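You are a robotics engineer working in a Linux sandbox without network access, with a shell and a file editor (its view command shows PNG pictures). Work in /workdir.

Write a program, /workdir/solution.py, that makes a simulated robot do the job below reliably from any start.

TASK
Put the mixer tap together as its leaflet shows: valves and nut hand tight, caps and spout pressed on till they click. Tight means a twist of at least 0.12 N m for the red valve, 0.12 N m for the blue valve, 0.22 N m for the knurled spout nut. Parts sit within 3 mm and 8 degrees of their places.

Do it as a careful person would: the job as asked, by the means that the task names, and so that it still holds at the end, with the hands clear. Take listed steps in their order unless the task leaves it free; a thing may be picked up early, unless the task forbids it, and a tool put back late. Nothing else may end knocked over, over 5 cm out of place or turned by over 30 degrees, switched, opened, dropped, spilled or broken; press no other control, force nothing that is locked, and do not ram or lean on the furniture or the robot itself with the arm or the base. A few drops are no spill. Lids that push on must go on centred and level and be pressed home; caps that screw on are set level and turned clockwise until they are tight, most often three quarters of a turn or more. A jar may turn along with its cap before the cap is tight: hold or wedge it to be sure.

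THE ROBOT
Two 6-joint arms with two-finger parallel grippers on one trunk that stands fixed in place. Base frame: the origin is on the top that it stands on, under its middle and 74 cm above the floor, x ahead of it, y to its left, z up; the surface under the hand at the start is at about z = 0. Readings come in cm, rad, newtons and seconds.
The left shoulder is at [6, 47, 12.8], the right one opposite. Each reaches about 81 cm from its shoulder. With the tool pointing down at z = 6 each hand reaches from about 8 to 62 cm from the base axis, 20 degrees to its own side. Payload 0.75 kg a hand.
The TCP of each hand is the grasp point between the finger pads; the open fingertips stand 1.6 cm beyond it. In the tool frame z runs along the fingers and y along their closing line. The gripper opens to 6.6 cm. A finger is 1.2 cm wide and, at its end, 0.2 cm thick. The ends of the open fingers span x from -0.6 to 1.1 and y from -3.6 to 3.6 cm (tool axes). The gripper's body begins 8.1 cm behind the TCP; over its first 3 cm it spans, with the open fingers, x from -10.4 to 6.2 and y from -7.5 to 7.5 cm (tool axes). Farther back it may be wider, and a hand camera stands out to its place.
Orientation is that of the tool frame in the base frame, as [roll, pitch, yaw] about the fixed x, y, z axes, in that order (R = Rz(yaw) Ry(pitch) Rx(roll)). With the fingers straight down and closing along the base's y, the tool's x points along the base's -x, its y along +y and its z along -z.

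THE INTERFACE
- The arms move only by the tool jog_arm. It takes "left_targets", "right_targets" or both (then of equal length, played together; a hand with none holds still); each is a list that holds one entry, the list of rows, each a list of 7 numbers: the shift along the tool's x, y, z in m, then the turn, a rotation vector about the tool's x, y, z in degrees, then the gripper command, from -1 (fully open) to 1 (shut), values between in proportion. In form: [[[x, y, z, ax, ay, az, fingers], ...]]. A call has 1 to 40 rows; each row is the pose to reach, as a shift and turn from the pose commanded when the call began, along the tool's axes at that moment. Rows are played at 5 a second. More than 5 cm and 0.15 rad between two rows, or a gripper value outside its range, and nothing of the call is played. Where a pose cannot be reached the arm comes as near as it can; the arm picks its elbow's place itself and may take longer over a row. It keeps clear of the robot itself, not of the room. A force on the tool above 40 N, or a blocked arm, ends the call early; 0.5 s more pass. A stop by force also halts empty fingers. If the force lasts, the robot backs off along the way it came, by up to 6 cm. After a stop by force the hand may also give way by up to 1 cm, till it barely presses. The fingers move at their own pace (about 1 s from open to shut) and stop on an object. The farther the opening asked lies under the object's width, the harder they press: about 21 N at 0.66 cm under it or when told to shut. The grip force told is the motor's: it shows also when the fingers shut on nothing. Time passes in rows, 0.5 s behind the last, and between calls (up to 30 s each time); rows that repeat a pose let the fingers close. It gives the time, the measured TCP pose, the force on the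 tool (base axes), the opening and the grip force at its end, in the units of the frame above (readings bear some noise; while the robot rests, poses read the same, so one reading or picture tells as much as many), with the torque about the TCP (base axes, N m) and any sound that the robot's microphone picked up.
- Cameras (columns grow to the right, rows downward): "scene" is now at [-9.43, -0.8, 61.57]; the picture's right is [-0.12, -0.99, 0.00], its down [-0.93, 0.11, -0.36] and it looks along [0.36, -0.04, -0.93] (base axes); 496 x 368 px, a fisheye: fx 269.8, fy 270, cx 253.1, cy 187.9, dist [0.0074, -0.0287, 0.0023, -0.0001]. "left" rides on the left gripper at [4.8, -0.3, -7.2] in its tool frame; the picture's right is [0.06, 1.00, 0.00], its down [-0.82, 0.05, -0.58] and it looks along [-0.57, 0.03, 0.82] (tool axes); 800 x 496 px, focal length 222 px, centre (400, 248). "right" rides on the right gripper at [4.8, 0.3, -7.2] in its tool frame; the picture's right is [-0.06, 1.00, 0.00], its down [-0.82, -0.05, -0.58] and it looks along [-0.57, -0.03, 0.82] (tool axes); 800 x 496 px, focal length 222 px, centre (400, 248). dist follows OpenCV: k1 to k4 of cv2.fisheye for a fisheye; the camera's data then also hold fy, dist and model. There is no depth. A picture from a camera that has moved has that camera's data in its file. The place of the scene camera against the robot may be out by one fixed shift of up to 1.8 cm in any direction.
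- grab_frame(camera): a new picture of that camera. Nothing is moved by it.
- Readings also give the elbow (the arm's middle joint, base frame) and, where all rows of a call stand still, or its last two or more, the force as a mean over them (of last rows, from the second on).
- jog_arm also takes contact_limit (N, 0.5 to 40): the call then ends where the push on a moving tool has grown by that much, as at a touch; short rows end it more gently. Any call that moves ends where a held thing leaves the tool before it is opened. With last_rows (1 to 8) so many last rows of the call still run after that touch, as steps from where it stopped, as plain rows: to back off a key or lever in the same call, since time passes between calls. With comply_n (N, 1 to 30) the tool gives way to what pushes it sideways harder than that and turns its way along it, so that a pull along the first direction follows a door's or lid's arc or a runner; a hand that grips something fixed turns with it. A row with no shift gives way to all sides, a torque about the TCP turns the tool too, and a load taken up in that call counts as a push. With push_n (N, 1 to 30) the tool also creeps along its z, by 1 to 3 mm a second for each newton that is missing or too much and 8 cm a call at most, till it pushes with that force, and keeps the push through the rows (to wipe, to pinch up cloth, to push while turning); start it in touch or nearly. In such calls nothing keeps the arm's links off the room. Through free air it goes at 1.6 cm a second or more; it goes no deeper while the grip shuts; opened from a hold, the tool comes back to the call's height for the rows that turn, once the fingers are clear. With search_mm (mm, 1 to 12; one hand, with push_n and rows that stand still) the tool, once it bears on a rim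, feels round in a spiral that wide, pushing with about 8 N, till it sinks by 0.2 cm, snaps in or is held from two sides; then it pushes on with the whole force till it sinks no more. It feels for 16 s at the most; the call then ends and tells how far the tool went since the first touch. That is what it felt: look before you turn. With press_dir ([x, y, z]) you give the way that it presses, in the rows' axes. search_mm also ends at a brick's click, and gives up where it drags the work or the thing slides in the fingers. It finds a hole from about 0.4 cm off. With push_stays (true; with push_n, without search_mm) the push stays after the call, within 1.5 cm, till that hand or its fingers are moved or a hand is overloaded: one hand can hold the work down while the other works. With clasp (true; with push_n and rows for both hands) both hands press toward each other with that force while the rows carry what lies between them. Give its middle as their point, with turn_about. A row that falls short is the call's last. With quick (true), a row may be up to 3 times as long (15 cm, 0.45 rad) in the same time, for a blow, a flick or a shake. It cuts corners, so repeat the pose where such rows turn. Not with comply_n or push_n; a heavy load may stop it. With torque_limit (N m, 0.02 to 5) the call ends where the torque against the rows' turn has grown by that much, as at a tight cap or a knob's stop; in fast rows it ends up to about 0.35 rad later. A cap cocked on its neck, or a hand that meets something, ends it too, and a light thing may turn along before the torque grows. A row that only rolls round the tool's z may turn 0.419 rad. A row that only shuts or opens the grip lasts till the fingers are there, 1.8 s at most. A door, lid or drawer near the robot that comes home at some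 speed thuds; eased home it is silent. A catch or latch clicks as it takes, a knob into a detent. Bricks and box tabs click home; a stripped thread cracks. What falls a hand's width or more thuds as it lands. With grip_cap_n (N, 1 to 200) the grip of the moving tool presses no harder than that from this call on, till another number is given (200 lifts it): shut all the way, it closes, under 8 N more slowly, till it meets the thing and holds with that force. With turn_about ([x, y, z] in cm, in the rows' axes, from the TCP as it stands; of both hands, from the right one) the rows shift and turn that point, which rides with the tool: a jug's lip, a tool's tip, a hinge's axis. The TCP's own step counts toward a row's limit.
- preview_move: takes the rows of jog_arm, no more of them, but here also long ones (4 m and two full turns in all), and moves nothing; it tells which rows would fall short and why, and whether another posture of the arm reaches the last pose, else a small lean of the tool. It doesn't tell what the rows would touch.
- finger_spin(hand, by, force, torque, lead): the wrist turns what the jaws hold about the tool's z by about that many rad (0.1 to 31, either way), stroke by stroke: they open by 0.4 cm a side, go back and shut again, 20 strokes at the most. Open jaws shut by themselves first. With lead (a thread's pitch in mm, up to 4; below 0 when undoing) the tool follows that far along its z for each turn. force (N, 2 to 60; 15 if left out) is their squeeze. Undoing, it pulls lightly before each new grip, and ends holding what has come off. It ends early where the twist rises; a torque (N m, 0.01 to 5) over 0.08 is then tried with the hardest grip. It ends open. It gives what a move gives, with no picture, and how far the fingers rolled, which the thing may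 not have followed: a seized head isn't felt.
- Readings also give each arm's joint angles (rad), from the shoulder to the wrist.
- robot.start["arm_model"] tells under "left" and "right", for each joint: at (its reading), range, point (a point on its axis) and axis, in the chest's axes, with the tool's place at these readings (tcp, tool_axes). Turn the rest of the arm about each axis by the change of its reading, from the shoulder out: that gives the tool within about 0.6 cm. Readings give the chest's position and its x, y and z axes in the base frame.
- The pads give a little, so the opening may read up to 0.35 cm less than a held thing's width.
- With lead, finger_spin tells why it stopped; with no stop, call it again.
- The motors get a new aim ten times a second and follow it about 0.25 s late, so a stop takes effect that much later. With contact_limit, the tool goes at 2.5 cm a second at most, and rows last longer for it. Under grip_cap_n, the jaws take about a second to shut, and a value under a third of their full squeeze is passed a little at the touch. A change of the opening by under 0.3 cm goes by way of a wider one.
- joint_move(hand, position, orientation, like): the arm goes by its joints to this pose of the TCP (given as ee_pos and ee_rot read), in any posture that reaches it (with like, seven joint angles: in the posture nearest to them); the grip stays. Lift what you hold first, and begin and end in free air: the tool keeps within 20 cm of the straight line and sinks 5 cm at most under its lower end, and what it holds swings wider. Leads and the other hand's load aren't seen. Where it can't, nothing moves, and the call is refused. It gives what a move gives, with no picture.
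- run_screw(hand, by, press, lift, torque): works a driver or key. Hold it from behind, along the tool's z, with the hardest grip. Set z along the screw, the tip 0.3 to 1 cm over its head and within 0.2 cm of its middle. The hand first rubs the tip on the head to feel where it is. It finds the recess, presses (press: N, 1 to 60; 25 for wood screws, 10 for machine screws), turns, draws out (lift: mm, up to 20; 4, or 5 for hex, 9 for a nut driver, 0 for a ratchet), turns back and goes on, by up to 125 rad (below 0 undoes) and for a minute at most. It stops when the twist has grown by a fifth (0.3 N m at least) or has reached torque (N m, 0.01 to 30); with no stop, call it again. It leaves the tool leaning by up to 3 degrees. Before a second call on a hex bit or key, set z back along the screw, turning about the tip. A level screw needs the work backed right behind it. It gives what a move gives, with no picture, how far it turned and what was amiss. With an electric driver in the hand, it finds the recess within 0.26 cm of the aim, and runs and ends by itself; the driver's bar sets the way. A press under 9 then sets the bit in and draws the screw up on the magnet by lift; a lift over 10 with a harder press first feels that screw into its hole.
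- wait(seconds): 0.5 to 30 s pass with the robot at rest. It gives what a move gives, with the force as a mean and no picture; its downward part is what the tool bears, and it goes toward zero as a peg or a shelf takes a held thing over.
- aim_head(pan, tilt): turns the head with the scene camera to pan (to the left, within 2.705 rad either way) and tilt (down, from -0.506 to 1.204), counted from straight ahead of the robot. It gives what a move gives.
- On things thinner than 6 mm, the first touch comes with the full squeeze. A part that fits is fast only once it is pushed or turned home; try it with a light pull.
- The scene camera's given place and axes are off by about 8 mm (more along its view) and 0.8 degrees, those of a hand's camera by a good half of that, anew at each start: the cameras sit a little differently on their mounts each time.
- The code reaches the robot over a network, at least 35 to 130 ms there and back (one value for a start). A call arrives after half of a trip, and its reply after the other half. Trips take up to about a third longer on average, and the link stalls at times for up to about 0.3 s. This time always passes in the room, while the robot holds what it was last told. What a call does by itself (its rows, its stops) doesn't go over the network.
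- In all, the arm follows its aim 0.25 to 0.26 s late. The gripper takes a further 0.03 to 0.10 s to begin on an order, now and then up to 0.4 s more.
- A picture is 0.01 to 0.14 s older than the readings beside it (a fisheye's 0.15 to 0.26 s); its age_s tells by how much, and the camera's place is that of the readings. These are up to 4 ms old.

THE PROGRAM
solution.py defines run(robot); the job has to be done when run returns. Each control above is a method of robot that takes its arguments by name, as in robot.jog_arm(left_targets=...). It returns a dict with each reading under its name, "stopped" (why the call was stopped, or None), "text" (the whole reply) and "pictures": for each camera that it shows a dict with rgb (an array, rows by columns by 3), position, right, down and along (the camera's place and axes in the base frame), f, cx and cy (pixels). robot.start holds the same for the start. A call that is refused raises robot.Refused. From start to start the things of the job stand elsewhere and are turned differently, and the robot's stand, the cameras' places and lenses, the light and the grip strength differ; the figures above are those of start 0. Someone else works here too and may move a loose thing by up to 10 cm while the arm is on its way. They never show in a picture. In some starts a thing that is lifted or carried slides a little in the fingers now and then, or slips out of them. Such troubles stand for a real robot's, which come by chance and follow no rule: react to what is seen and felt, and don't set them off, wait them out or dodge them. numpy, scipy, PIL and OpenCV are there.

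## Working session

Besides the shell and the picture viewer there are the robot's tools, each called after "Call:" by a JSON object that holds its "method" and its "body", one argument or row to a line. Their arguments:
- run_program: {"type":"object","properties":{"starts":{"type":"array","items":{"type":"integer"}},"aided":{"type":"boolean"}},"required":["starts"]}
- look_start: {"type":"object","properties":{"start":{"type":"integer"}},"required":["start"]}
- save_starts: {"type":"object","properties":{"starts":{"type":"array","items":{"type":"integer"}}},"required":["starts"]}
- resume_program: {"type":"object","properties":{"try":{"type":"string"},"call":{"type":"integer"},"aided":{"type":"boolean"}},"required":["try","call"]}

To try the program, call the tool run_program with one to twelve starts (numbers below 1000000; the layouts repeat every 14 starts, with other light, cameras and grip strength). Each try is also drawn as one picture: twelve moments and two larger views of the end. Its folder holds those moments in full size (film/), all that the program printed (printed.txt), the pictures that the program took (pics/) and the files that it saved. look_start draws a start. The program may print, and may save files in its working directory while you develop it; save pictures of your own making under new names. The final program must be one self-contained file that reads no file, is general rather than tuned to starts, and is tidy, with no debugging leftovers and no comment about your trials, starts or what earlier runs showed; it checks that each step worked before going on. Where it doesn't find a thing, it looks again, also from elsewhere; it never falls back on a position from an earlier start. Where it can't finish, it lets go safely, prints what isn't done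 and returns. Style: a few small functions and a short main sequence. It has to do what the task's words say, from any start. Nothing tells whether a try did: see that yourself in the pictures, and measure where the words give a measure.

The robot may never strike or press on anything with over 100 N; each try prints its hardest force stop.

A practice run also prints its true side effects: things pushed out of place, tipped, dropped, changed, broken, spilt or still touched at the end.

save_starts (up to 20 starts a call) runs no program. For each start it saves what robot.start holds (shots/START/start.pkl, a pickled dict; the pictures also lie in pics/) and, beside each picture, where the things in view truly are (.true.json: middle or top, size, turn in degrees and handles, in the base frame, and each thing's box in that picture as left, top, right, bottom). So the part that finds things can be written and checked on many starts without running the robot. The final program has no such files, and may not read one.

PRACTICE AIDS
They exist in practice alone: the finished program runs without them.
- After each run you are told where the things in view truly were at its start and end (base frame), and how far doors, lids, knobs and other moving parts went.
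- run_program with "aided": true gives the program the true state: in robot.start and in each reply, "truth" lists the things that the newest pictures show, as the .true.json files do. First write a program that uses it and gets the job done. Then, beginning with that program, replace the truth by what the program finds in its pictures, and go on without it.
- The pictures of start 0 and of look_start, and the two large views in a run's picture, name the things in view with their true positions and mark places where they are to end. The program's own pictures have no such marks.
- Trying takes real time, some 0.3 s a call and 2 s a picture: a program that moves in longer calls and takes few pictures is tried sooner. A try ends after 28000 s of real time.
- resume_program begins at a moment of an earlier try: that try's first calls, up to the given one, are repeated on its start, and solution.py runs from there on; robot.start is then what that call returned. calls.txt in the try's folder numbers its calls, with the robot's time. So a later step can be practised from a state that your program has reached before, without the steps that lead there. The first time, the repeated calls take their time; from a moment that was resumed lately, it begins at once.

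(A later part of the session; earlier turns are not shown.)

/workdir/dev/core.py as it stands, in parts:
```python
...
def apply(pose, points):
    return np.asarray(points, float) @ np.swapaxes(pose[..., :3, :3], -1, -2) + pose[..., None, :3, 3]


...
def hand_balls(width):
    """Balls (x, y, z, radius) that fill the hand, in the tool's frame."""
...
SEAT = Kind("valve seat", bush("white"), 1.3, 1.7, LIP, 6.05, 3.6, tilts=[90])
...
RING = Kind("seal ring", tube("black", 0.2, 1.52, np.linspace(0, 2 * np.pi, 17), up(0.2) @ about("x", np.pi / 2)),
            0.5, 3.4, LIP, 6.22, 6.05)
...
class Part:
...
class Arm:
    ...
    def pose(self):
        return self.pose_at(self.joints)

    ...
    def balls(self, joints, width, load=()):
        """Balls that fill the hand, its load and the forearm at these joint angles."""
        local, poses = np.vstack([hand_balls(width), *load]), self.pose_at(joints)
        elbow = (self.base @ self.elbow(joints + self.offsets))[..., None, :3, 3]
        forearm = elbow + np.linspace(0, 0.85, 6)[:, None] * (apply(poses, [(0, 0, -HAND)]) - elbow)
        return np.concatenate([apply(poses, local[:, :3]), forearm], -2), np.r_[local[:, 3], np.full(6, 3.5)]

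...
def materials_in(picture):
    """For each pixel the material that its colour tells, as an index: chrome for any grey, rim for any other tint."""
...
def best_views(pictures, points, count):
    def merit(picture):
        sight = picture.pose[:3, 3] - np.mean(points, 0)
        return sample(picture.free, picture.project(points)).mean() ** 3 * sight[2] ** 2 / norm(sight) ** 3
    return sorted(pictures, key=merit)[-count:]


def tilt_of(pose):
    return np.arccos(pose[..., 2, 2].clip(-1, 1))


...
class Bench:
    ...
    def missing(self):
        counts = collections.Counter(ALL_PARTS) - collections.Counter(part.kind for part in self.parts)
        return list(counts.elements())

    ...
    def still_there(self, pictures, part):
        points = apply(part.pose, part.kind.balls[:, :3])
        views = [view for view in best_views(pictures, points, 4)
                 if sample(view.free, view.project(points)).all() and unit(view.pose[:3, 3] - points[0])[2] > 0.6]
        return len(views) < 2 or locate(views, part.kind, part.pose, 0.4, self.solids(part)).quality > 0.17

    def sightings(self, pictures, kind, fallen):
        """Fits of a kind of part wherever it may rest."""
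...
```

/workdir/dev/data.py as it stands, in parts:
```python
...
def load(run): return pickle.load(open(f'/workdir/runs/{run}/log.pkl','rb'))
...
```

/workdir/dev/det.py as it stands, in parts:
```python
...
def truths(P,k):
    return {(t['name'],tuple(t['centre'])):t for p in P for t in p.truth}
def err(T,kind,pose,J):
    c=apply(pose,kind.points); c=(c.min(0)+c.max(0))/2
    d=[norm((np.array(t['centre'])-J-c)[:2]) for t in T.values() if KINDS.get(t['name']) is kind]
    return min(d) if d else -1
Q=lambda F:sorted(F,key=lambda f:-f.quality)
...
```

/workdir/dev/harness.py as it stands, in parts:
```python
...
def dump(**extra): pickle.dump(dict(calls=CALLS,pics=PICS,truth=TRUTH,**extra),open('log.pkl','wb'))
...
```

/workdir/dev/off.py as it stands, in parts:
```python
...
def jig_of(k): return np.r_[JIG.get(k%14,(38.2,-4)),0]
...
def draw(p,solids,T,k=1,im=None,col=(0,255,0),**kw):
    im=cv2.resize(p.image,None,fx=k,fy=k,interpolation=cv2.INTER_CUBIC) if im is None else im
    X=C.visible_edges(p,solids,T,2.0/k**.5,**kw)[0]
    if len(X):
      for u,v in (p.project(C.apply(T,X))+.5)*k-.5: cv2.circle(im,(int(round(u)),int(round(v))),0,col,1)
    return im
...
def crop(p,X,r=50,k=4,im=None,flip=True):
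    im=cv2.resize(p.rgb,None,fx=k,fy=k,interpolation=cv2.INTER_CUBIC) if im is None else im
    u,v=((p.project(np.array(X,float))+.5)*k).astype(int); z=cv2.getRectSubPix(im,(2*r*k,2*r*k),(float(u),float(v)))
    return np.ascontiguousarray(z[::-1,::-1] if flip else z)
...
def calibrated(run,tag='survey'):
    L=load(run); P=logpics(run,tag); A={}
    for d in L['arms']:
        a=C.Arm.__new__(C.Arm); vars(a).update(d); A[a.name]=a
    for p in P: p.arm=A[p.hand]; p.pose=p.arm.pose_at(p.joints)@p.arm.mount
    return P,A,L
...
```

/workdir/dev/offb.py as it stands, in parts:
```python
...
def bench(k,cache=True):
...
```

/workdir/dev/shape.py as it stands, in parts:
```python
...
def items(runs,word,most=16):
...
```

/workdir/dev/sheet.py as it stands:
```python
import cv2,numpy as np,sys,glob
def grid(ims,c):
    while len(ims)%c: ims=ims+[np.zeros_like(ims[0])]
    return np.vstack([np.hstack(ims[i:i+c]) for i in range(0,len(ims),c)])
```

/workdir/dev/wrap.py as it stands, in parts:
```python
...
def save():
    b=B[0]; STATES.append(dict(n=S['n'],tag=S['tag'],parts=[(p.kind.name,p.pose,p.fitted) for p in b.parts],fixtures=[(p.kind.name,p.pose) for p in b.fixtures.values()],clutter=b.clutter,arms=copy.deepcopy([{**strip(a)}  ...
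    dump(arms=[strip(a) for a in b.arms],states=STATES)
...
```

```bash
cd /workdir/tmp; export OMP_NUM_THREADS=1; cat > keep3.py <<'E'
from keep import *
R=[r for r in R if r[4]=='' or 'body' in r[4]]
S=np.array([r[0] for r in R]); P=np.array([r[1] for r in R]); Q=np.array([r[2] for r in R]); B=np.array([r[3] for r in R])
ok=((Q>C.JOINT_LIMITS[:,0])&(Q<C.JOINT_LIMITS[:,1])).all(1); S,P,Q,B=S[ok],P[ok],Q[ok],B[ok]
sh=np.c_[np.full(len(S),6.),47.*S,np.zeros(len(S))]
d=P[:,:3,3]-sh; r=np.hypot(d[:,0],d[:,1]); u=d[:,:2]/r[:,None]
for i in np.flatnonzero((P[:,2,3]==2)&(r<15.5)&~B):
    print('r %.1f az %.0f  z.radial %.2f  x.radial %.2f q'%(r[i],np.degrees(np.arctan2(-u[i,1]*S[i],u[i,0])),P[i,:2,2]@u[i],P[i,:2,0]@u[i]),Q[i].round(2))
L=load('018_start2'); seen=None
for c in L['calls']:
    for t in c['r'].get('truth',[]):
        if t['name']=='blue index cap' and t['centre']!=seen: seen=t['centre']; print(c['n'],c['tag'],seen)
import pickle,glob
for f in sorted(glob.glob('/workdir/tmp/truth*.pkl')):
    T=pickle.load(open(f,'rb')); T=T.values() if isinstance(T,dict) else T
    out=[(t['name'],t['centre'][:2],round(float(np.hypot(t['centre'][0]-6,abs(t['centre'][1])-47)),1)) for t in T if np.hypot(t['centre'][0]-6,abs(t['centre'][1])-47)<22 and t['name'] in [k.name for k in C.ALL_PARTS]+['knurled spout nut']]
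    print(f[-7:],out)
E
python keep3.py | cut -c1-250
```

```text
r 12.8 az 77  z.radial -0.56  x.radial -0.83 q [ 1.35  0.01  2.5  -0.    1.23 -0.  ]
r 13.8 az -15  z.radial -0.17  x.radial -0.94 q [-0.2  -0.32  2.69 -0.05  0.94 -0.2 ]
r 14.6 az 74  z.radial -0.16  x.radial 0.92 q [ 1.36 -0.29  2.67 -0.06  0.94  2.88]
r 15.4 az 78  z.radial -0.34  x.radial -0.50 q [0.97 0.01 2.5  0.32 1.17 0.34]
r 13.9 az 80  z.radial -0.17  x.radial -0.96 q [ 1.44 -0.32  2.69 -0.04  0.94 -0.16]
r 14.6 az 87  z.radial 0.00  x.radial -1.00 q [ 1.52 -0.44  2.76  0.    0.82 -0.07]
r 14.9 az 93  z.radial -0.17  x.radial -0.97 q [ 1.66 -0.28  2.65 -0.03  0.94 -0.13]
r 15.3 az -2  z.radial -0.36  x.radial -0.53 q [ 0.32  0.01  2.5  -0.3   1.18 -0.32]
r 14.3 az 14  z.radial -0.47  x.radial -0.70 q [-0.01  0.02  2.48  0.19  1.21  0.2 ]
r 14.6 az 44  z.radial -0.33  x.radial -0.92 q [ 0.83 -0.15  2.57 -0.05  1.07 -0.11]
r 15.1 az -26  z.radial 0.00  x.radial -0.99 q [-0.46 -0.41  2.75 -0.    0.81  0.15]
r 14.9 az 117  z.radial -0.15  x.radial 0.88 q [ 2.12 -0.29  2.66 -0.08  0.93  2.81]
r 14.9 az -27  z.radial 0.00  x.radial -0.99 q [-0.46 -0.42  2.75  0.    0.81 -0.15]
r 14.2 az 15  z.radial 0.00  x.radial -1.00 q [ 0.26 -0.46  2.77 -0.    0.82  0.07]
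0  [18.3, -46.0, 0.6]
th0.pkl [('valve seat', [20.8, -32.0], 21.1), ('red index cap', [0.3, -29.4], 18.5), ('blue index cap', [13.0, -26.8], 21.4)]
th1.pkl []
h10.pkl [('red valve', [24.9, -47.5], 18.9), ('red index cap', [18.9, -29.7], 21.6)]
h11.pkl []
h12.pkl [('blue index cap', [25.2, -45.3], 19.3)]
h13.pkl [('blue index cap', [16.3, -36.1], 15.0), ('knurled spout nut', [9.1, -30.8], 16.5)]
th2.pkl [('red valve', [21.4, -44.6], 15.6), ('blue index cap', [18.3, -46.0], 12.3), ('knurled spout nut', [4.0, -29.9], 17.2)]
th3.pkl [('blue valve', [17.5, -28.9], 21.4)]
th4.pkl [('blue index cap', [14.9, -35.9], 14.2)]
th5.pkl [('red index cap', [26.4, -42.8], 20.8)]
th6.pkl [('red valve', [22.5, -36.4], 19.6), ('red index cap', [13.0, -32.5], 16.1)]
th7.pkl [('red valve', [12.5, -31.3], 17.0), ('blue index cap', [7.4, -31.8], 15.3)]
th8.pkl [('red valve', [15.7, -29.7], 19.8)]
th9.pkl [('blue index cap', [22.8, -39.5], 18.4)]
```

```bash
cd /workdir/tmp; export OMP_NUM_THREADS=1; cat > keep4.py <<'E'
from keep import *
R=[r for r in R if r[4]=='' or 'body' in r[4]]
S=np.array([r[0] for r in R]); P=np.array([r[1] for r in R]); Q=np.array([r[2] for r in R]); B=np.array([r[3] for r in R])
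ok=((Q>C.JOINT_LIMITS[:,0])&(Q<C.JOINT_LIMITS[:,1])).all(1); S,P,Q,B=S[ok],P[ok],Q[ok],B[ok]
sh=np.c_[np.full(len(S),6.),47.*S,np.zeros(len(S))]
near=np.hypot(*(P[:,:2,3]-sh[:,:2]).T)<27; S,P,Q,B,sh=S[near],P[near],Q[near],B[near],sh[near]
def score(g):
    o=np.argsort(g); e=np.cumsum(~B[o])+(B.sum()-np.cumsum(B[o])); i=e.argmin(); return round(e[i]/len(B),4),g[o][i].round(2),np.quantile(g[B],[.98,.995,1]).round(2),np.quantile(g[~B],[0,.005,.02]).round(2)
from scipy.optimize import minimize
def gap(v,each=False):
    k=(len(v)-4)//4; b=v[4:].reshape(k,4); pts=np.vstack([b[:,:3],b[:,:3]*(1,-1,1)]); r=np.r_[b[:,3],b[:,3]]
    X=C.apply(P,pts)-sh[:,None]
    d=np.sqrt(np.maximum(abs(X[...,0]-v[3])-v[0],0)**2+np.maximum(abs(X[...,1])-v[1],0)**2+np.maximum(X[...,2]-v[2],0)**2+1e-6)-r
    return d if each else d.min(1)
f=lambda v:np.logaddexp(0,gap(v)*np.where(B,1,-1)/.25).mean()
if __name__=='__main__':
  rng=np.random.default_rng(0)
  for t in range(4):
    v0=np.r_[3,3,rng.uniform(2,10),0, 0,1,-1,8, 0,5,-9,9, -7,0,-11,9, 4,0,-9,8, 0,0,-17,10]+rng.normal(size=24)*.7
    r=minimize(f,v0,method='L-BFGS-B',options=dict(maxiter=60)); d=gap(r.x,1); print(r.x.round(1).tolist(),round(r.fun,4),score(gap(r.x)),np.bincount(d[B].argmin(1)%5,minlength=5),flush=True)
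E
time python keep4.py
```

```text
[3.1, 2.3, 3.5, -0.3, 0.2, 3.5, -2.1, 11.1, -0.3, 3.6, -8.3, 13.2, -9.3, -2.8, -13.2, 10.3, 6.0, 0.0, -9.4, 9.2, -0.5, 0.1, -17.0, 9.0] 0.073 (np.float64(0.0273), np.float64(-0.06), array([0.52, 1.12, 3.69]), array([-1.25, -0.52,  0.03])) [2095  853   92   65    0]
[3.1, 2.3, 3.5, -0.3, 0.2, 3.5, -2.1, 11.1, -0.4, 3.7, -8.2, 13.1, -8.6, 2.2, -13.7, 11.2, 6.6, -0.0, -9.4, 8.9, 0.1, 1.1, -15.8, 10.0] 0.0732 (np.float64(0.0275), np.float64(-0.06), array([0.52, 1.12, 3.69]), array([-1.32, -0.53,  0.02])) [2118  823   93   71    0]
[2.4, 1.4, 3.6, -0.4, 1.3, 2.1, 0.7, 9.8, -0.1, 3.6, -4.6, 13.2, -8.2, -3.4, -14.1, 11.8, 6.2, 0.7, -9.5, 9.8, -0.1, 0.4, -17.4, 10.6] 0.086 (np.float64(0.0315), np.float64(-0.17), array([0.67, 1.27, 3.26]), array([-1.53, -0.6 , -0.04])) [ 226 2687  119   73    0]
[2.3, 1.4, 3.6, -0.4, 1.1, 1.8, 1.0, 9.8, -0.0, 3.6, -4.6, 13.2, -8.3, 3.4, -13.9, 11.7, 5.3, -0.7, -9.5, 10.5, 0.4, -0.5, -17.9, 9.3] 0.086 (np.float64(0.0317), np.float64(-0.09), array([0.69, 1.3 , 3.21]), array([-1.51, -0.59, -0.04])) [ 178 2730  120   77    0]
real	0m45.155s
user	0m41.890s
sys	0m3.235s
```

```bash
cd /workdir/tmp; export OMP_NUM_THREADS=1; cat > keep5.py <<'E'
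from keep4 import *
for w in (3.3,6.6):
  hb=C.hand_balls(w); X=C.apply(P,hb[:,:3])-sh[:,None]
  for H in (0,2,3.5,5):
    print(w,H,score((np.linalg.norm(X-(0,0,H),axis=2)-hb[:,3]).min(1)))
def g2(v):
    X=C.apply(P,[(0,v[1],v[2]),(0,-v[1],v[2])])-sh[:,None]; return np.linalg.norm(X-(0,0,v[0]),axis=2).min(1)-v[3]
r=minimize(lambda v:np.logaddexp(0,g2(v)*np.where(B,1,-1)/.25).mean(),[3,3,-5,15],method='Nelder-Mead'); print(r.x.round(2),score(g2(r.x)))
def g3(v):
    X=C.apply(P,[(0,v[1],v[2]),(0,-v[1],v[2]),(0,v[4],v[5]),(0,-v[4],v[5]),(v[7],0,v[8])])-sh[:,None]; return (np.linalg.norm(X-(0,0,v[0]),axis=2)-v[[3,3,6,6,9]]).min(1)
r=minimize(lambda v:np.logaddexp(0,g3(v)*np.where(B,1,-1)/.25).mean(),[3,3.5,-2,13,3.6,-8,15,-8,-13,13],method='BFGS'); print(r.x.round(2),score(g3(r.x)))
g=g3(r.x); d=P[:,:3,3]-sh
for i in np.flatnonzero(B&(g>1.2)): print(S[i],d[i].round(1),P[i,:3,2].round(2),P[i,:3,0].round(2),Q[i].round(2),g[i].round(1))
E
python keep5.py | cut -c1-200 | head -40
```

```text
3.3 0 (np.float64(0.0519), np.float64(13.9), array([14.9 , 15.37, 17.74]), array([11.42, 12.63, 13.49]))
3.3 2 (np.float64(0.057), np.float64(13.22), array([13.98, 14.42, 16.1 ]), array([10.45, 11.47, 12.35]))
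3.3 3.5 (np.float64(0.0618), np.float64(12.54), array([13.37, 13.84, 14.87]), array([ 9.29, 10.58, 11.51]))
3.3 5 (np.float64(0.0711), np.float64(11.89), array([12.77, 13.35, 14.53]), array([ 8.21,  9.67, 10.69]))
6.6 0 (np.float64(0.0407), np.float64(13.17), array([13.88, 14.34, 17.24]), array([11.28, 12.19, 12.91]))
6.6 2 (np.float64(0.0449), np.float64(12.36), array([12.92, 13.5 , 15.58]), array([10.08, 11.11, 11.81]))
6.6 3.5 (np.float64(0.052), np.float64(11.86), array([12.36, 13.  , 14.34]), array([ 9.03, 10.13, 10.92]))
6.6 5 (np.float64(0.0618), np.float64(11.5), array([11.98, 12.53, 13.89]), array([ 8.12,  9.19, 10.1 ]))
[ 3.15  2.56 -6.12 16.66] (np.float64(0.0438), np.float64(-0.03), array([1.26, 3.07, 5.82]), array([-1.9 , -0.97, -0.25]))
[  1.97   3.28  -2.55  14.86   3.36  -8.15  16.81  -5.82 -17.24  19.08] (np.float64(0.0334), np.float64(0.01), array([0.6 , 1.29, 2.82]), array([-1.48, -0.7 , -0.1 ]))
-1 [-11.7  13.3   2. ] [ 0.17 -0.02 -0.98] [ 0.98 -0.12  0.17] [ 2.41 -0.21  2.59 -0.13  0.91 -0.53] 1.4
-1 [-11.7  13.3   1. ] [ 0.17 -0.02 -0.98] [ 0.98 -0.12  0.17] [ 2.41 -0.17  2.6  -0.13  0.86 -0.52] 1.3
-1 [-11.7  13.3   0.5] [ 0.17 -0.02 -0.98] [ 0.98 -0.12  0.17] [ 2.41 -0.15  2.61 -0.14  0.84 -0.52] 1.2
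-1 [ 6.6 12.2  9. ] [-0.45 -0.34 -0.83] [-0.66 -0.5   0.56] [ 0.88 -0.18  2.39  0.13  1.52  0.19] 2.1
-1 [10.9 -6.8  9. ] [-0.16  0.07 -0.98] [-0.9   0.4   0.17] [-0.53 -0.56  2.57 -0.02  1.31 -0.11] 1.5
-1 [ 7.2 12.   9. ] [-0.28 -0.2  -0.94] [-0.77 -0.54  0.34] [ 0.89 -0.38  2.48  0.1   1.38  0.25] 1.9
-1 [9.7 9.5 9. ] [-0.3  -0.17 -0.94] [-0.82 -0.47  0.34] [ 0.69 -0.38  2.48  0.06  1.39  0.15] 2.0
-1 [-5.3 12.6  9. ] [ 0.27 -0.21 -0.94] [ 0.75 -0.57  0.34] [ 2.14 -0.4   2.49 -0.12  1.38 -0.31] 1.4
-1 [-6.9 11.4  9. ] [ 0.03 -0.17 -0.98] [ 0.15 -0.97  0.17] [ 2.03 -0.55  2.56  0.06  1.29  0.29] 1.2
-1 [ 4.2 10.5 16. ] [-0.27  0.64 -0.72] [ 0.28 -0.66 -0.69] [-0.23 -0.89  2.66  0.62  1.83 -2.19] 2.8
-1 [-9.1 14.5  0.5] [-0.  0. -1.] [ 0.63 -0.77 -0.  ] [ 2.13 -0.27  2.71  0.    0.71 -0.13] 1.5
1 [ -0.6 -15.1   9. ] [-0.11 -0.32 -0.94] [-0.3  -0.89  0.34] [ 1.39 -0.91  2.76  0.2   1.    2.55] 1.8
1 [ -6.5 -16.    0.5] [-0. -0. -1.] [ 0.26  0.96 -0.  ] [ 1.96 -0.27  2.7  -0.    0.71  0.12] 1.6
1 [13.8 -5.3  9. ] [-0.3  -0.16 -0.94] [-0.83 -0.45  0.34] [ 0.1  -0.39  2.49  0.2   1.34  0.52] 1.3
1 [13.8 -2.3  9. ] [-0.33  0.29 -0.9 ] [ 0.67 -0.6  -0.44] [ 0.38 -0.3   2.45 -0.15  1.43  2.85] 1.6
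1 [14.8 -2.4  9. ] [ 0.34  0.03 -0.94] [0.94 0.07 0.34] [ 0.35 -0.93  2.76 -0.17  0.99 -2.65] 1.8
1 [-12.4 -14.6   2. ] [ 0.28 -0.14 -0.95] [-0.85  0.43 -0.31] [ 2.56 -0.15  2.56 -0.34  0.92  2.32] 1.6
1 [-12.4 -14.6   1. ] [ 0.28 -0.14 -0.95] [-0.85  0.43 -0.31] [ 2.56 -0.11  2.57 -0.36  0.87  2.35] 1.3
1 [ -5.3 -11.6   9. ] [ 0.14  0.54 -0.83] [0.21 0.8  0.56] [ 1.92 -0.21  2.41  0.05  1.53  0.07] 1.9
```

```bash
cd /workdir; cat dev/offb.py dev/offp.py dev/data.py; ls data | head -30; ls dev
```

```text
"""offline: bench from the pictures of run 015"""
from det import *
import aid
C.note=lambda *a:print('  ',*[np.round(x,2) if isinstance(x,(float,np.ndarray)) else x for x in a])
def bench(k,cache=True):
    f=f'/workdir/tmp/bench{k}.pkl'; P,A,L=calibrated(f'015_start{k}')
    b=Bench.__new__(Bench); b.arms=list(A.values()); b.parts,b.fixtures,b.clutter=[],{},[]; base=b.arms[0].first_base
    b.robot_solids=[s.moved(base) for s in (cylinder("black", 5.5, -1, 8), cylinder("black", 3, -1, 60))]; b.in_hand=None
    K={x.name:x for x in [*ALL_PARTS,STAND,RACK,LEAFLET]}
    if cache and os.path.exists(f):
        parts,fix,b.clutter=pickle.load(open(f,'rb')); b.parts=[Part(K[n],T) for n,T in parts]; b.fixtures={K[n]:Part(K[n],T) for n,T in fix}
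    else:
        b.take_stock(P,False); b.clutter=unknown_things(P,b.solids())
        pickle.dump(([(p.kind.name,p.pose) for p in b.parts],[(p.kind.name,p.pose) for p in b.fixtures.values()],b.clutter),open(f,'wb'))
    return b,P
if __name__=='__main__':
  for k in map(int,sys.argv[1:]):
    t0=time.time(); b,P=bench(k,False); T=truths(P,k); J=jig_of(k)
    print(k,'%.0fs'%(time.time()-t0),'missing',[x.name for x in b.missing()],'err %.2f'%max(err(T,p.kind,p.pose,J) for p in b.parts),'clutter',len(b.clutter),[(*s.middle[:2].round().astype(int).tolist(),int(s.points[:,2].max())) for s in b.clutter if s.points[:,2].max()>3 or abs(s.middle[1])<36],flush=True)
"""offline: the planner over all steps"""
from offb import *
for k in map(int,sys.argv[1:]):
    b,P=bench(k); out=[]; t0=time.time()
    for kind,y in STEPS:
        place=frame((0,y,kind.seat))@about('z',np.pi*(kind is SPOUT))
        def show(l): return '%s%.0f/%.0f'%(l.arm.name[0],l.cost,np.degrees(tilt_of(about('x',np.pi)@l.hold))) if l.arm else 'none'
        def shift(part,shared=False):
            leg=best_leg(b,part,onto_table(part.kind,free_spot(b,part,shared)))
            s='>%s%s'%(show(leg),leg.goal[:2,3].round() if leg.arm else part.pose[:2,3].round())
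            if leg.arm: part.put(leg.goal)
            return s
        s=''
        if kind is PLATE:
            for part in [p for p in b.parts if p.kind is not RING and 1<p.pose[2,3]<1.7]: s+=shift(part)+' '
        leg,part=min([(best_leg(b,p,onto_tap(kind,place)),p) for p in b.parts if p.kind is kind and not p.fitted],key=lambda c:c[0].cost)
        s+=show(leg)
        if leg.cost>60 and kind is not SPOUT: s+=str(part.pose[:2,3].round())+shift(part,True); leg=best_leg(b,part,onto_tap(kind,place)); s+=' '+show(leg)
        part.put(leg.goal if leg.arm else place); part.fitted=True; out.append(kind.name[-3:]+':'+s)
    print(k,*out,'%.0fs'%(time.time()-t0),flush=True)
import sys; sys.path.insert(0,'/workdir/dev')
from probe import *
from sheet import grid
import glob
np.set_printoptions(precision=2,suppress=True,linewidth=200)
def load(run): return pickle.load(open(f'/workdir/runs/{run}/log.pkl','rb'))
def pics(run,tag=None,hand=None):
    out=[]
    for e in load(run):
        if e['name']=='pic' and (tag is None or e['tag']==tag) and (hand is None or e['hand']==hand):
            p=unpack(e['r']['pictures'][e['hand']]); p['e']=e; p['hand']=e['hand']; out.append(p)
    return out
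def save(name,rgb): cv2.imwrite(f'/workdir/tmp/{name}.png',rgb[:,:,::-1])
def zoom(im,x0,y0,x1,y1,k,ticks=20):
    z=cv2.resize(np.ascontiguousarray(im[y0:y1,x0:x1]),None,fx=k,fy=k,interpolation=cv2.INTER_CUBIC)
    if ticks:
        for x in range(-(-x0//ticks)*ticks,x1,ticks):
            X=int((x-x0+.5)*k); cv2.line(z,(X,0),(X,6),(255,0,255),1); cv2.putText(z,str(x),(X-12,18),0,0.35,(255,0,255),1)
        for y in range(-(-y0//ticks)*ticks,y1,ticks):
            Y=int((y-y0+.5)*k); cv2.line(z,(0,Y),(6,Y),(255,0,255),1); cv2.putText(z,str(y),(8,Y+4),0,0.35,(255,0,255),1)
    return z
import os
if os.path.basename(sys.argv[0]) not in ('robot_link.py',):
    for _f in ('a','b','c'):
        if os.path.exists(f'/workdir/tmp/{_f}.png'): os.remove(f'/workdir/tmp/{_f}.png')
015_start0
015_start1
015_start10
015_start11
015_start12
015_start13
015_start2
015_start3
015_start5
015_start6
015_start7
015_start8
__pycache__
aid.py
an1.py
an2.py
an3.py
arm0.py
ba.py
cal1.py
cal2.py
cal3.py
cal4.py
cal5.py
calls.py
core.py
data.py
det.py
edit.py
exp.py
fing.py
geo0.py
harness.py
holdx.py
hops.py
jig0.py
jig1.py
jig2.py
jig3.py
kin.py
lint.py
meas.py
mont.py
moved.py
off.py
offb.py
offp.py
plot.py
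probe.py
servo.py
shape.py
sheet.py
show.sh
summ.py
t.py
t2.py
vis.py
wrap.py
wrapper_solution.py
yaws.py
```

```bash
cd /workdir; cat runs/01[78]*/notes.txt | grep -B1 " press " | grep -v "^--" | sed 's/^[0-9]* [0-9]*s //; s/ yaw.*//' | paste -sd' ' | sed 's/\(cap[-+]9\|spout+0\): \(hop\|step\)/\n&/g' | cut -c1-220; cat dev/det.py | head -40; cat runs/018*/notes.txt | grep "bore" | awk '{printf "%s/%s ",$5,$6}'
```

```text
cap+9: hop [0.06 0.02] 11.32 | true [0.10 0.10 11.50] tilt 0 cap+9: press  | true [0.10 0.20 11.10] tilt 12 cap+9: press  | true [0.10 0.10 10.70] tilt 10 cap+9: press  | true [0.10 0.10 10.70] tilt 8 
cap+9: hop [0.23 -0.02] 11.31 | true [0.30 0.10 11.40] tilt 8 cap+9: press  | true [0.40 0.30 11.00] tilt 18 cap+9: press  | true [0.40 0.40 10.60] tilt 31 cap+9: press  | true [0.40 0.40 10.60] tilt 32 
cap+9: hop [0.07 0.05] 11.30 | true [0.20 0.20 10.90] tilt 34 cap+9: press  | true [0.20 0.30 10.60] tilt 33 cap+9: press  | true [0.30 0.40 10.60] tilt 33 cap+9: press  | true [0.30 0.40 10.60] tilt 33 
cap+9: hop [0.00 -0.14] 11.14 | true [0.00 0.00 11.40] tilt 0 cap+9: press snap | true [0.00 0.00 10.80] tilt 0 
cap-9: hop [-0.03 -0.06] 11.39 | true [-0.10 -0.20 11.50] tilt 0 cap-9: press  | true [0.00 0.00 11.00] tilt 0 cap-9: press snap | true [0.00 0.00 10.80] tilt 0 
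spout+0: step [-0.00 0.05] 5.66 | true [-4.40 0.20 5.60] tilt 2 spout+0: press snap | true [-4.50 0.10 5.10] tilt 2 
cap+9: hop [-0.03 0.05] 11.36 | true [-0.10 -0.10 11.50] tilt 0 cap+9: press snap | true [0.00 0.00 10.80] tilt 1 
cap-9: hop [0.05 0.02] 11.39 | true [0.00 -0.10 11.50] tilt 1 cap-9: press  | true [0.10 0.10 10.90] tilt 1 cap-9: press snap | true [0.00 0.00 10.80] tilt 1 
spout+0: step [0.01 0.07] 5.56 | true [-4.60 0.10 5.60] tilt 0 spout+0: press snap | true [-4.70 0.10 5.10] tilt 0 
cap+9: hop [0.07 0.01 11.19] | true [0.00 0.00 11.30] tilt 1 cap+9: press snap | true [0.00 0.00 10.80] tilt 1 
cap-9: hop [0.13 0.20 11.44] | true [0.10 0.10 11.50] tilt 1 cap-9: press  | true [0.20 0.20 11.10] tilt 9 cap-9: press  | true [0.20 0.20 10.60] tilt 22 cap-9: press  | true [0.20 0.20 10.60] tilt 22 
cap-9: hop [-0.05 -0.04 11.43] | true [-0.10 -0.10 11.40] tilt 0 cap-9: press snap | true [0.00 0.00 10.80] tilt 0 
spout+0: step [-0.24 0.00 5.82] | true [-4.80 -0.20 5.80] tilt 1 spout+0: press snap | true [-4.80 -0.20 4.90] tilt 1 
cap+9: hop [-0.01 -0.05 11.10] | true [0.00 0.00 11.10] tilt 0 cap+9: press snap | true [0.00 0.00 10.90] tilt 0 
cap-9: hop [0.06 0.11 11.44] | true [0.10 0.10 11.40] tilt 1 cap-9: press snap | true [0.00 0.00 10.80] tilt 1 
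spout+0: step [-0.11 -0.21 5.23] | true [-4.80 0.10 5.20] tilt 1 spout+0: press snap | true [-4.90 0.00 4.80] tilt 2 
cap+9: hop [0.02 -0.01 11.43] | true [0.00 0.00 11.30] tilt 1 cap+9: press snap | true [0.00 0.00 10.80] tilt 1 
cap+9: hop [0.08 -0.03 11.41] | true [0.10 -0.10 11.50] tilt 0 cap+9: press snap | true [0.00 0.00 10.80] tilt 0 
cap-9: hop [-0.03 0.03 11.22] | true [0.10 0.00 11.20] tilt 0 cap-9: press  | true [0.10 0.10 10.90] tilt 1 cap-9: press snap | true [0.00 0.00 10.80] tilt 1 
spout+0: step [-0.12 -0.11 5.06] | true [-4.70 0.00 5.20] tilt 1 spout+0: press  | true [-4.60 0.00 5.20] tilt 1 spout+0: press snap | true [-4.70 0.00 5.10] tilt 0 
cap+9: hop [-0.09 -0.08 11.02] | true [0.00 0.00 11.10] tilt 0 cap+9: press snap | true [0.00 0.00 10.80] tilt 0 
cap-9: hop [-0.10 -0.04 11.43] | true [-0.10 0.00 11.50] tilt 1 cap-9: press snap | true [0.00 0.00 10.80] tilt 0 
spout+0: step [-0.04 -0.09 5.36] | true [-4.80 0.00 5.40] tilt 1 spout+0: press  | true [-4.80 0.00 5.00] tilt 1 spout+0: press snap | true [-4.70 0.00 5.10] tilt 0 
cap+9: hop [0.17 -0.06 11.39] | true [0.10 0.00 11.50] tilt 0 cap+9: press  | true [0.10 0.10 10.80] tilt 5 cap+9: press snap | true [0.00 0.10 10.80] tilt 4 
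cap-9: hop [0.05 0.01 11.28] | true [0.00 0.00 11.20] tilt 1 cap-9: press snap | true [0.00 0.00 10.80] tilt 0 
spout+0: step [-0.16 -0.03 5.48] | true [-4.80 -0.10 5.30] tilt 1 spout+0: press snap | true [-4.80 0.00 5.00] tilt 1 
cap+9: hop [-0.04 0.04 11.34] | true [0.00 0.10 11.30] tilt 2 cap+9: press snap | true [0.00 0.00 10.80] tilt 3 
cap-9: hop [-0.04 0.01 11.23] | true [0.00 0.00 11.20] tilt 0 cap-9: press snap | true [0.00 0.00 10.90] tilt 0 
spout+0: step [-0.10 -0.08 5.78] | true [-4.80 0.00 5.80] tilt 0 spout+0: press snap | true [-4.70 0.10 5.10] tilt 0
from off import *
from core import *
from aid import KINDS,true_pose
cv2.setNumThreads(1)
def truths(P,k):
    return {(t['name'],tuple(t['centre'])):t for p in P for t in p.truth}
def err(T,kind,pose,J):
    c=apply(pose,kind.points); c=(c.min(0)+c.max(0))/2
    d=[norm((np.array(t['centre'])-J-c)[:2]) for t in T.values() if KINDS.get(t['name']) is kind]
    return min(d) if d else -1
Q=lambda F:sorted(F,key=lambda f:-f.quality)
if __name__=='__main__':
  for k in map(int,sys.argv[1:]):
    P,A,L=calibrated(f'015_start{k}'); J=jig_of(k); T=truths(P,k); t0=time.time(); B=frame(-J)
    for p in P: p.materials=materials_in(p)
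    cover=1-share_of(P,'table',np.full(CELLS.shape[:2],.2)); fix=[*C.JIG,cylinder('black',6,0,8).moved(B),*[cylinder('black',12,0,3,y=y).moved(frame((3,0,0))@B) for y in (47,-47)]]; out=[]; big={}
    for kind in (STAND,RACK,LEAFLET,PLATE):
        F=Q(find(P,cover,kind,0,[],fix)); f=F[0]; out.append(f"{kind.name[-5:]} {f.pose[:2,3].round(1)} {np.degrees(heading(f.pose)):.0f} "+' '.join('%.0f%s'%(100*g.quality,'*'*int(norm(g.pose[:2,3]-f.pose[:2,3])<1.5)) for g in F[:4]))
        big[kind]=Part(kind,f.pose).solids; fix+=big[kind]
        if kind is STAND: g=locate(best_views(P,apply(f.pose,SPOUT.balls[:,:3]),4),SPOUT,f.pose@up(.6),.3,fix); out.append('spout %.2f'%g.quality)
    print(k,*out,'%.0fs'%(time.time()-t0),sep=' | '); out=[]
    for kind,n in ((RED_VALVE,1),(BLUE_VALVE,1),(RED_CAP,1),(BLUE_CAP,1),(LIMITER,1),(NUT,1),(RING,3),(HANDLE,2),(SHROUD,2),(SEAT,2)):
        sup=big[RACK] if kind is RING else big[PLATE] if kind.colour!='chrome' else []
        F=Q(find(P,cover,kind,0,sup,[s for s in fix if s not in sup])); fix+=[s for f in F[:n] for s in Part(kind,f.pose).solids]
        out.append(kind.name[0]+kind.name[-3:]+' '+' '.join('%.0f%s'%(100*f.quality,'*' if 0<=err(T,kind,f.pose,J)<.8 else '!'*(i<n)+str(f.pose[:2,3].round(0))*(kind.colour=='chrome')) for i,f in enumerate(F[:n+1])))
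    print('   ',*out,'%.0fs'%(time.time()-t0),sep=' | ',flush=True)
0.82/0.21 0.60/0.10 0.63/0.00 0.89/0.23 0.91/0.22 0.83/0.15 0.90/0.12 0.62/0.09 0.37/0.00 0.92/0.17 0.75/0.14 0.90/0.40 0.88/0.28 0.76/0.13 0.97/0.22 0.43/0.12 0.49/0.07 0.93/0.22 0.73/0.16 0.78/0.06 0.86/0.17 1.09/0.20 0.63/0.00 0.75/0.14 0.81/0.22 0.55/0.20 0.67/0.12 0.66/0.12 0.78/0.11 0.67/0.00 
```

```bash
cd /workdir/dev; export OMP_NUM_THREADS=1 OPENBLAS_NUM_THREADS=1; cat > offa.py <<'E'
"""offline: sightings of fallen parts in the 'again' views of run 015"""
from offb import *
C.note=lambda *a:None
for k in map(int,sys.argv[1:]):
    b,_=bench(k); P,A,L=calibrated(f'015_start{k}','again'); T=truths(P,k); J=jig_of(k); t0=time.time()
    for p in P: p.materials=materials_in(p)
    n0=len(b.parts); b.parts=[p for p in b.parts if b.still_there(P,p)]
    wrong=[p.kind.name for p in b.parts if not 0<=err(T,p.kind,p.pose,J)<.8]; out=[]
    for kind,count in collections.Counter(b.missing()).items():
        F=Q(b.sightings(P,kind,True)); s=[]; seen=[]
        for f in F:
            if any(norm((f.pose-g)[:3,3])<1.5 for g in seen): continue
            seen.append(f.pose); good=0<=err(T,kind,f.pose,J)<.8
            if good and count: b.parts.append(Part(kind,f.pose)); count-=1
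            if good or (f.quality>.17 and len(s)<3): s.append('%.0f%s/%.0f'%(100*f.quality,'*'*good,np.degrees(tilt_of(f.pose))))
        out.append(kind.name[0]+kind.name[-4:]+' '+' '.join(s)+' MISS'*(count>0))
    print(k,'kept wrongly',wrong,*out,'%.0fs'%(time.time()-t0),sep=' | ',flush=True)
E
(python offa.py 0 1 2 3 5 6 > ../tmp/a1.txt 2>&1 & python offa.py 7 8 10 11 12 13 > ../tmp/a2.txt 2>&1; wait); cat ../tmp/a1.txt ../tmp/a2.txt | cut -c1-260
```

```text
Traceback (most recent call last):
  File "/workdir/dev/offa.py", line 15, in <module>
    if good or (f.quality>.17 and len(s)<3): s.append('%.0f%s/%.0f'%(100*f.quality,'*'*good,np.degrees(tilt_of(f.pose))))
                                                                                   ~~~^~~~~
TypeError: can't multiply sequence by non-int of type 'numpy.bool'
Traceback (most recent call last):
  File "/workdir/dev/offa.py", line 15, in <module>
    if good or (f.quality>.17 and len(s)<3): s.append('%.0f%s/%.0f'%(100*f.quality,'*'*good,np.degrees(tilt_of(f.pose))))
                                                                                   ~~~^~~~~
TypeError: can't multiply sequence by non-int of type 'numpy.bool'
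```

```bash
cd /workdir/dev; export OMP_NUM_THREADS=1 OPENBLAS_NUM_THREADS=1; sed -i 's/good=0<=err(T,kind,f.pose,J)<.8/good=bool(0<=err(T,kind,f.pose,J)<.8)/' offa.py; (python offa.py 0 1 2 3 5 6 > ../tmp/a1.txt 2>&1 & python offa.py 7 8 10 11 12 13 > ../tmp/a2.txt 2>&1; wait); cat ../tmp/a1.txt ../tmp/a2.txt | cut -c1-260
```

```text
Still running in the background as job /tmp/bash_jobs.1000/3c42d103c5c1 (pid 3709).
```

```bash
cat /tmp/bash_jobs.1000/3c42d103c5c1/rc 2>/dev/null; cd /workdir; cat tmp/a1.txt tmp/a2.txt | cut -c1-260; ps aux | grep offa | head; cat solution.py
```

```text
0
0 | kept wrongly | ['spout'] | ralve 45*/104 18/104 | b cap 56*/0 32/0 24/0 | fiter 43*/0 | s nut 48*/90 26*/180 24/90 23*/0 | sring 48*/0 40/0 29*/0 | cndle 36*/0 20/0 18/0 | vroud 35*/0 25*/180 19/91 | 113s
1 | kept wrongly | ['spout'] | ralve 67*/104 24/0 19/104 | b cap 61*/0 31/0 26/0 | s nut 43*/180 31*/0 28/90 28*/90 | sring 52/0 51/0 42*/0 40*/0 39*/0 | cndle 37*/0 29/0 28/0 | vroud 36*/91 26/91 25/0 24*/0 22*/180 | vseat 33*/0 33/90 32/90 | 142s
2 | kept wrongly | ['cross handle'] | ralve 45*/0 21/104 21/104 | fiter 59*/0 | s nut 46*/0 35*/180 32/90 25*/90 | sring 59*/0 34/0 33/0 | cndle 35*/0 25/0 19/0 | vroud 39*/180 33*/0 29/91 26*/91 | 125s
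3 | kept wrongly | [] | ralve 46*/0 19/104 19/104 14*/104 | b cap 55*/0 27/0 19/0 | s nut 50*/180 32*/90 31*/0 | sring 54*/0 48*/0 35/0 | cndle 34*/0 24/0 24/0 | vroud 34*/91 24/91 24/91 | vseat 49*/0 40/90 34/90 | 130s
5 | kept wrongly | ['spout'] | ralve 42*/0 20/104 19*/104 16*/104 | b cap 58*/0 24/0 21/0 | s nut 44*/0 29*/180 28/90 21*/90 | sring 41/0 40/0 38/0 37*/0 | cndle 50*/0 25/0 25/0 | vroud 51*/0 28*/180 21/91 | vseat 54*/0 35/90 33/90 | 143s
6 | kept wrongly | [] | ralve 53*/0 19/104 17/104 | b cap 66*/0 27/0 25/0 | fiter 54*/0 21/90 | s nut 62*/180 45*/0 37*/90 | sring 49*/0 41/0 30/0 MISS | cndle 33*/0 24/0 19/0 | vroud 32*/91 25/91 25/180 | 108s
7 | kept wrongly | [] | ralve 52*/104 20/0 | s nut 51*/180 36*/0 32*/90 | cndle 37*/0 21/0 20/0 | vroud 45*/91 25/91 22/180 | vseat 52*/0 34/90 31/90 | 155s
8 | kept wrongly | ['blue index cap'] | ralve 56*/104 21/0 19/104 | fiter 45*/90 | s nut 59*/0 43*/180 29/90 28*/90 | sring 45/0 41*/0 33/0 | cndle 36*/0 24/0 22/0 | 55s
Traceback (most recent call last):
  File "/workdir/dev/offa.py", line 10, in <module>
    F=Q(b.sightings(P,kind,True)); s=[]; seen=[]
        ~~~~~~~~~~~^^^^^^^^^^^^^
  File "/workdir/dev/core.py", line 1125, in sightings
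    fits = [fit for tilt in tilts for fit in find(pictures, kind, tilt, supports, others)]
                                             ~~~~^^^^^^^^^^^^^^^^^^^^^^^^^^^^^^^^^^^^^^^^
  File "/workdir/dev/core.py", line 856, in find
    shown = share_of(pictures, ["chrome", "black"] if kind.colour == "chrome" else [kind.colour], height) * free
            ~~~~~~~~^^^^^^^^^^^^^^^^^^^^^^^^^^^^^^^^^^^^^^^^^^^^^^^^^^^^^^^^^^^^^^^^^^^^^^^^^^^^^^^^^^^^^
  File "/workdir/dev/core.py", line 783, in share_of
    return cv2.pyrUp((hits / views).astype("f4"))
                     ^^^^^^^^^^^^^^^^^^^^^
AttributeError: 'float' object has no attribute 'astype'
agent     3847  0.0  0.0   4320  2640 ?        S    15:53   0:00 grep offa
import sys; sys.path.insert(0,'/workdir/dev')
from wrap import run
```

```bash
cd /workdir/dev; export OMP_NUM_THREADS=1 OPENBLAS_NUM_THREADS=1; cat ../runs/01[78]*/notes.txt | grep " located " | sed 's/[0-9]* [0-9]*s \([a-z]*\)[-+0-9]*: located/\1/' | python -c "
import sys,collections,numpy as np
D=collections.defaultdict(list)
for l in sys.stdin: w=l.split(); D[w[0]].append(float(w[1]))
for k,v in D.items(): print(k,len(v),np.sort(v)[:14],np.median(v))"
cat > offc.py <<'E'
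from offb import *
C.note=lambda *a:None
tiles=[]
for k in map(int,sys.argv[2:]):
    b,_=bench(k); P,A,L=calibrated(f'015_start{k}','again'); T=truths(P,k); J=jig_of(k)
    for p in P: p.materials=materials_in(p)
    b.parts=[p for p in b.parts if b.still_there(P,p)]
    for kind in (RING,SEAT):
        if kind not in b.missing(): continue
        seen=[]
        for f in Q(b.sightings(P,kind,True)):
            if any(norm((f.pose-g)[:3,3])<1.5 for g in seen) or len(seen)>3 or f.quality<.3: continue
            seen.append(f.pose); good=bool(0<=err(T,kind,f.pose,J)<.8); p=best_views(P,apply(f.pose,kind.balls[:,:3]),1)[0]
            im=crop(p,f.pose[:3,3],30,3,draw(p,kind.solids,f.pose,3)); cv2.putText(im,'%d %s %.0f%s'%(k,kind.name[-4:],100*f.quality,'*'*good),(2,12),0,.45,(255,0,255)); cv2.putText(im,str(f.pose[:3,3].round(1)),(2,175),0,.4,(255,0,255)); tiles.append(im)
pickle.dump(tiles,open(f'/workdir/tmp/tiles{sys.argv[1]}.pkl','wb'))
E
(timeout 500 python offc.py 1 1 5 > ../tmp/a1.txt 2>&1 & timeout 500 python offc.py 2 3 8 6 > ../tmp/a2.txt 2>&1; wait); cat ../tmp/a1.txt ../tmp/a2.txt; python - <<'E'
from off import *
t=pickle.load(open('/workdir/tmp/tiles1.pkl','rb'))+pickle.load(open('/workdir/tmp/tiles2.pkl','rb')); t+=[t[0]*0]*(-len(t)%8)
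save('a',np.vstack([np.hstack(t[i:i+8]) for i in range(0,len(t),8)]))
E
```

```text
plate 40 [0.41 0.43 0.45 0.46 0.46 0.47 0.47 0.48 0.48 0.49 0.49 0.49 0.49 0.5 ] 0.525
seat 78 [0.14 0.2  0.26 0.27 0.28 0.28 0.29 0.33 0.34 0.34 0.37 0.4  0.41 0.46] 0.6
limiter 35 [0.   0.   0.   0.44 0.52 0.56 0.57 0.58 0.58 0.59 0.59 0.6  0.61 0.61] 0.62
ring 104 [0.45 0.46 0.47 0.48 0.48 0.48 0.48 0.49 0.49 0.49 0.5  0.5  0.5  0.5 ] 0.55
valve 107 [0.05 0.38 0.42 0.45 0.45 0.45 0.45 0.45 0.45 0.48 0.48 0.48 0.48 0.49] 0.59
nut 40 [0.39 0.45 0.45 0.46 0.46 0.47 0.47 0.47 0.47 0.48 0.48 0.49 0.5  0.51] 0.535
shroud 52 [0.36 0.36 0.36 0.38 0.38 0.39 0.39 0.4  0.4  0.4  0.4  0.41 0.42 0.42] 0.47
handle 60 [0.29 0.32 0.32 0.32 0.33 0.33 0.34 0.34 0.34 0.34 0.34 0.34 0.34 0.35] 0.39
cap 70 [0.56 0.57 0.6  0.62 0.62 0.62 0.64 0.65 0.65 0.65 0.66 0.66 0.66 0.67] 0.7
spout 16 [0.3  0.3  0.34 0.34 0.35 0.35 0.35 0.36 0.37 0.37 0.37 0.37 0.37 0.37] 0.365
```

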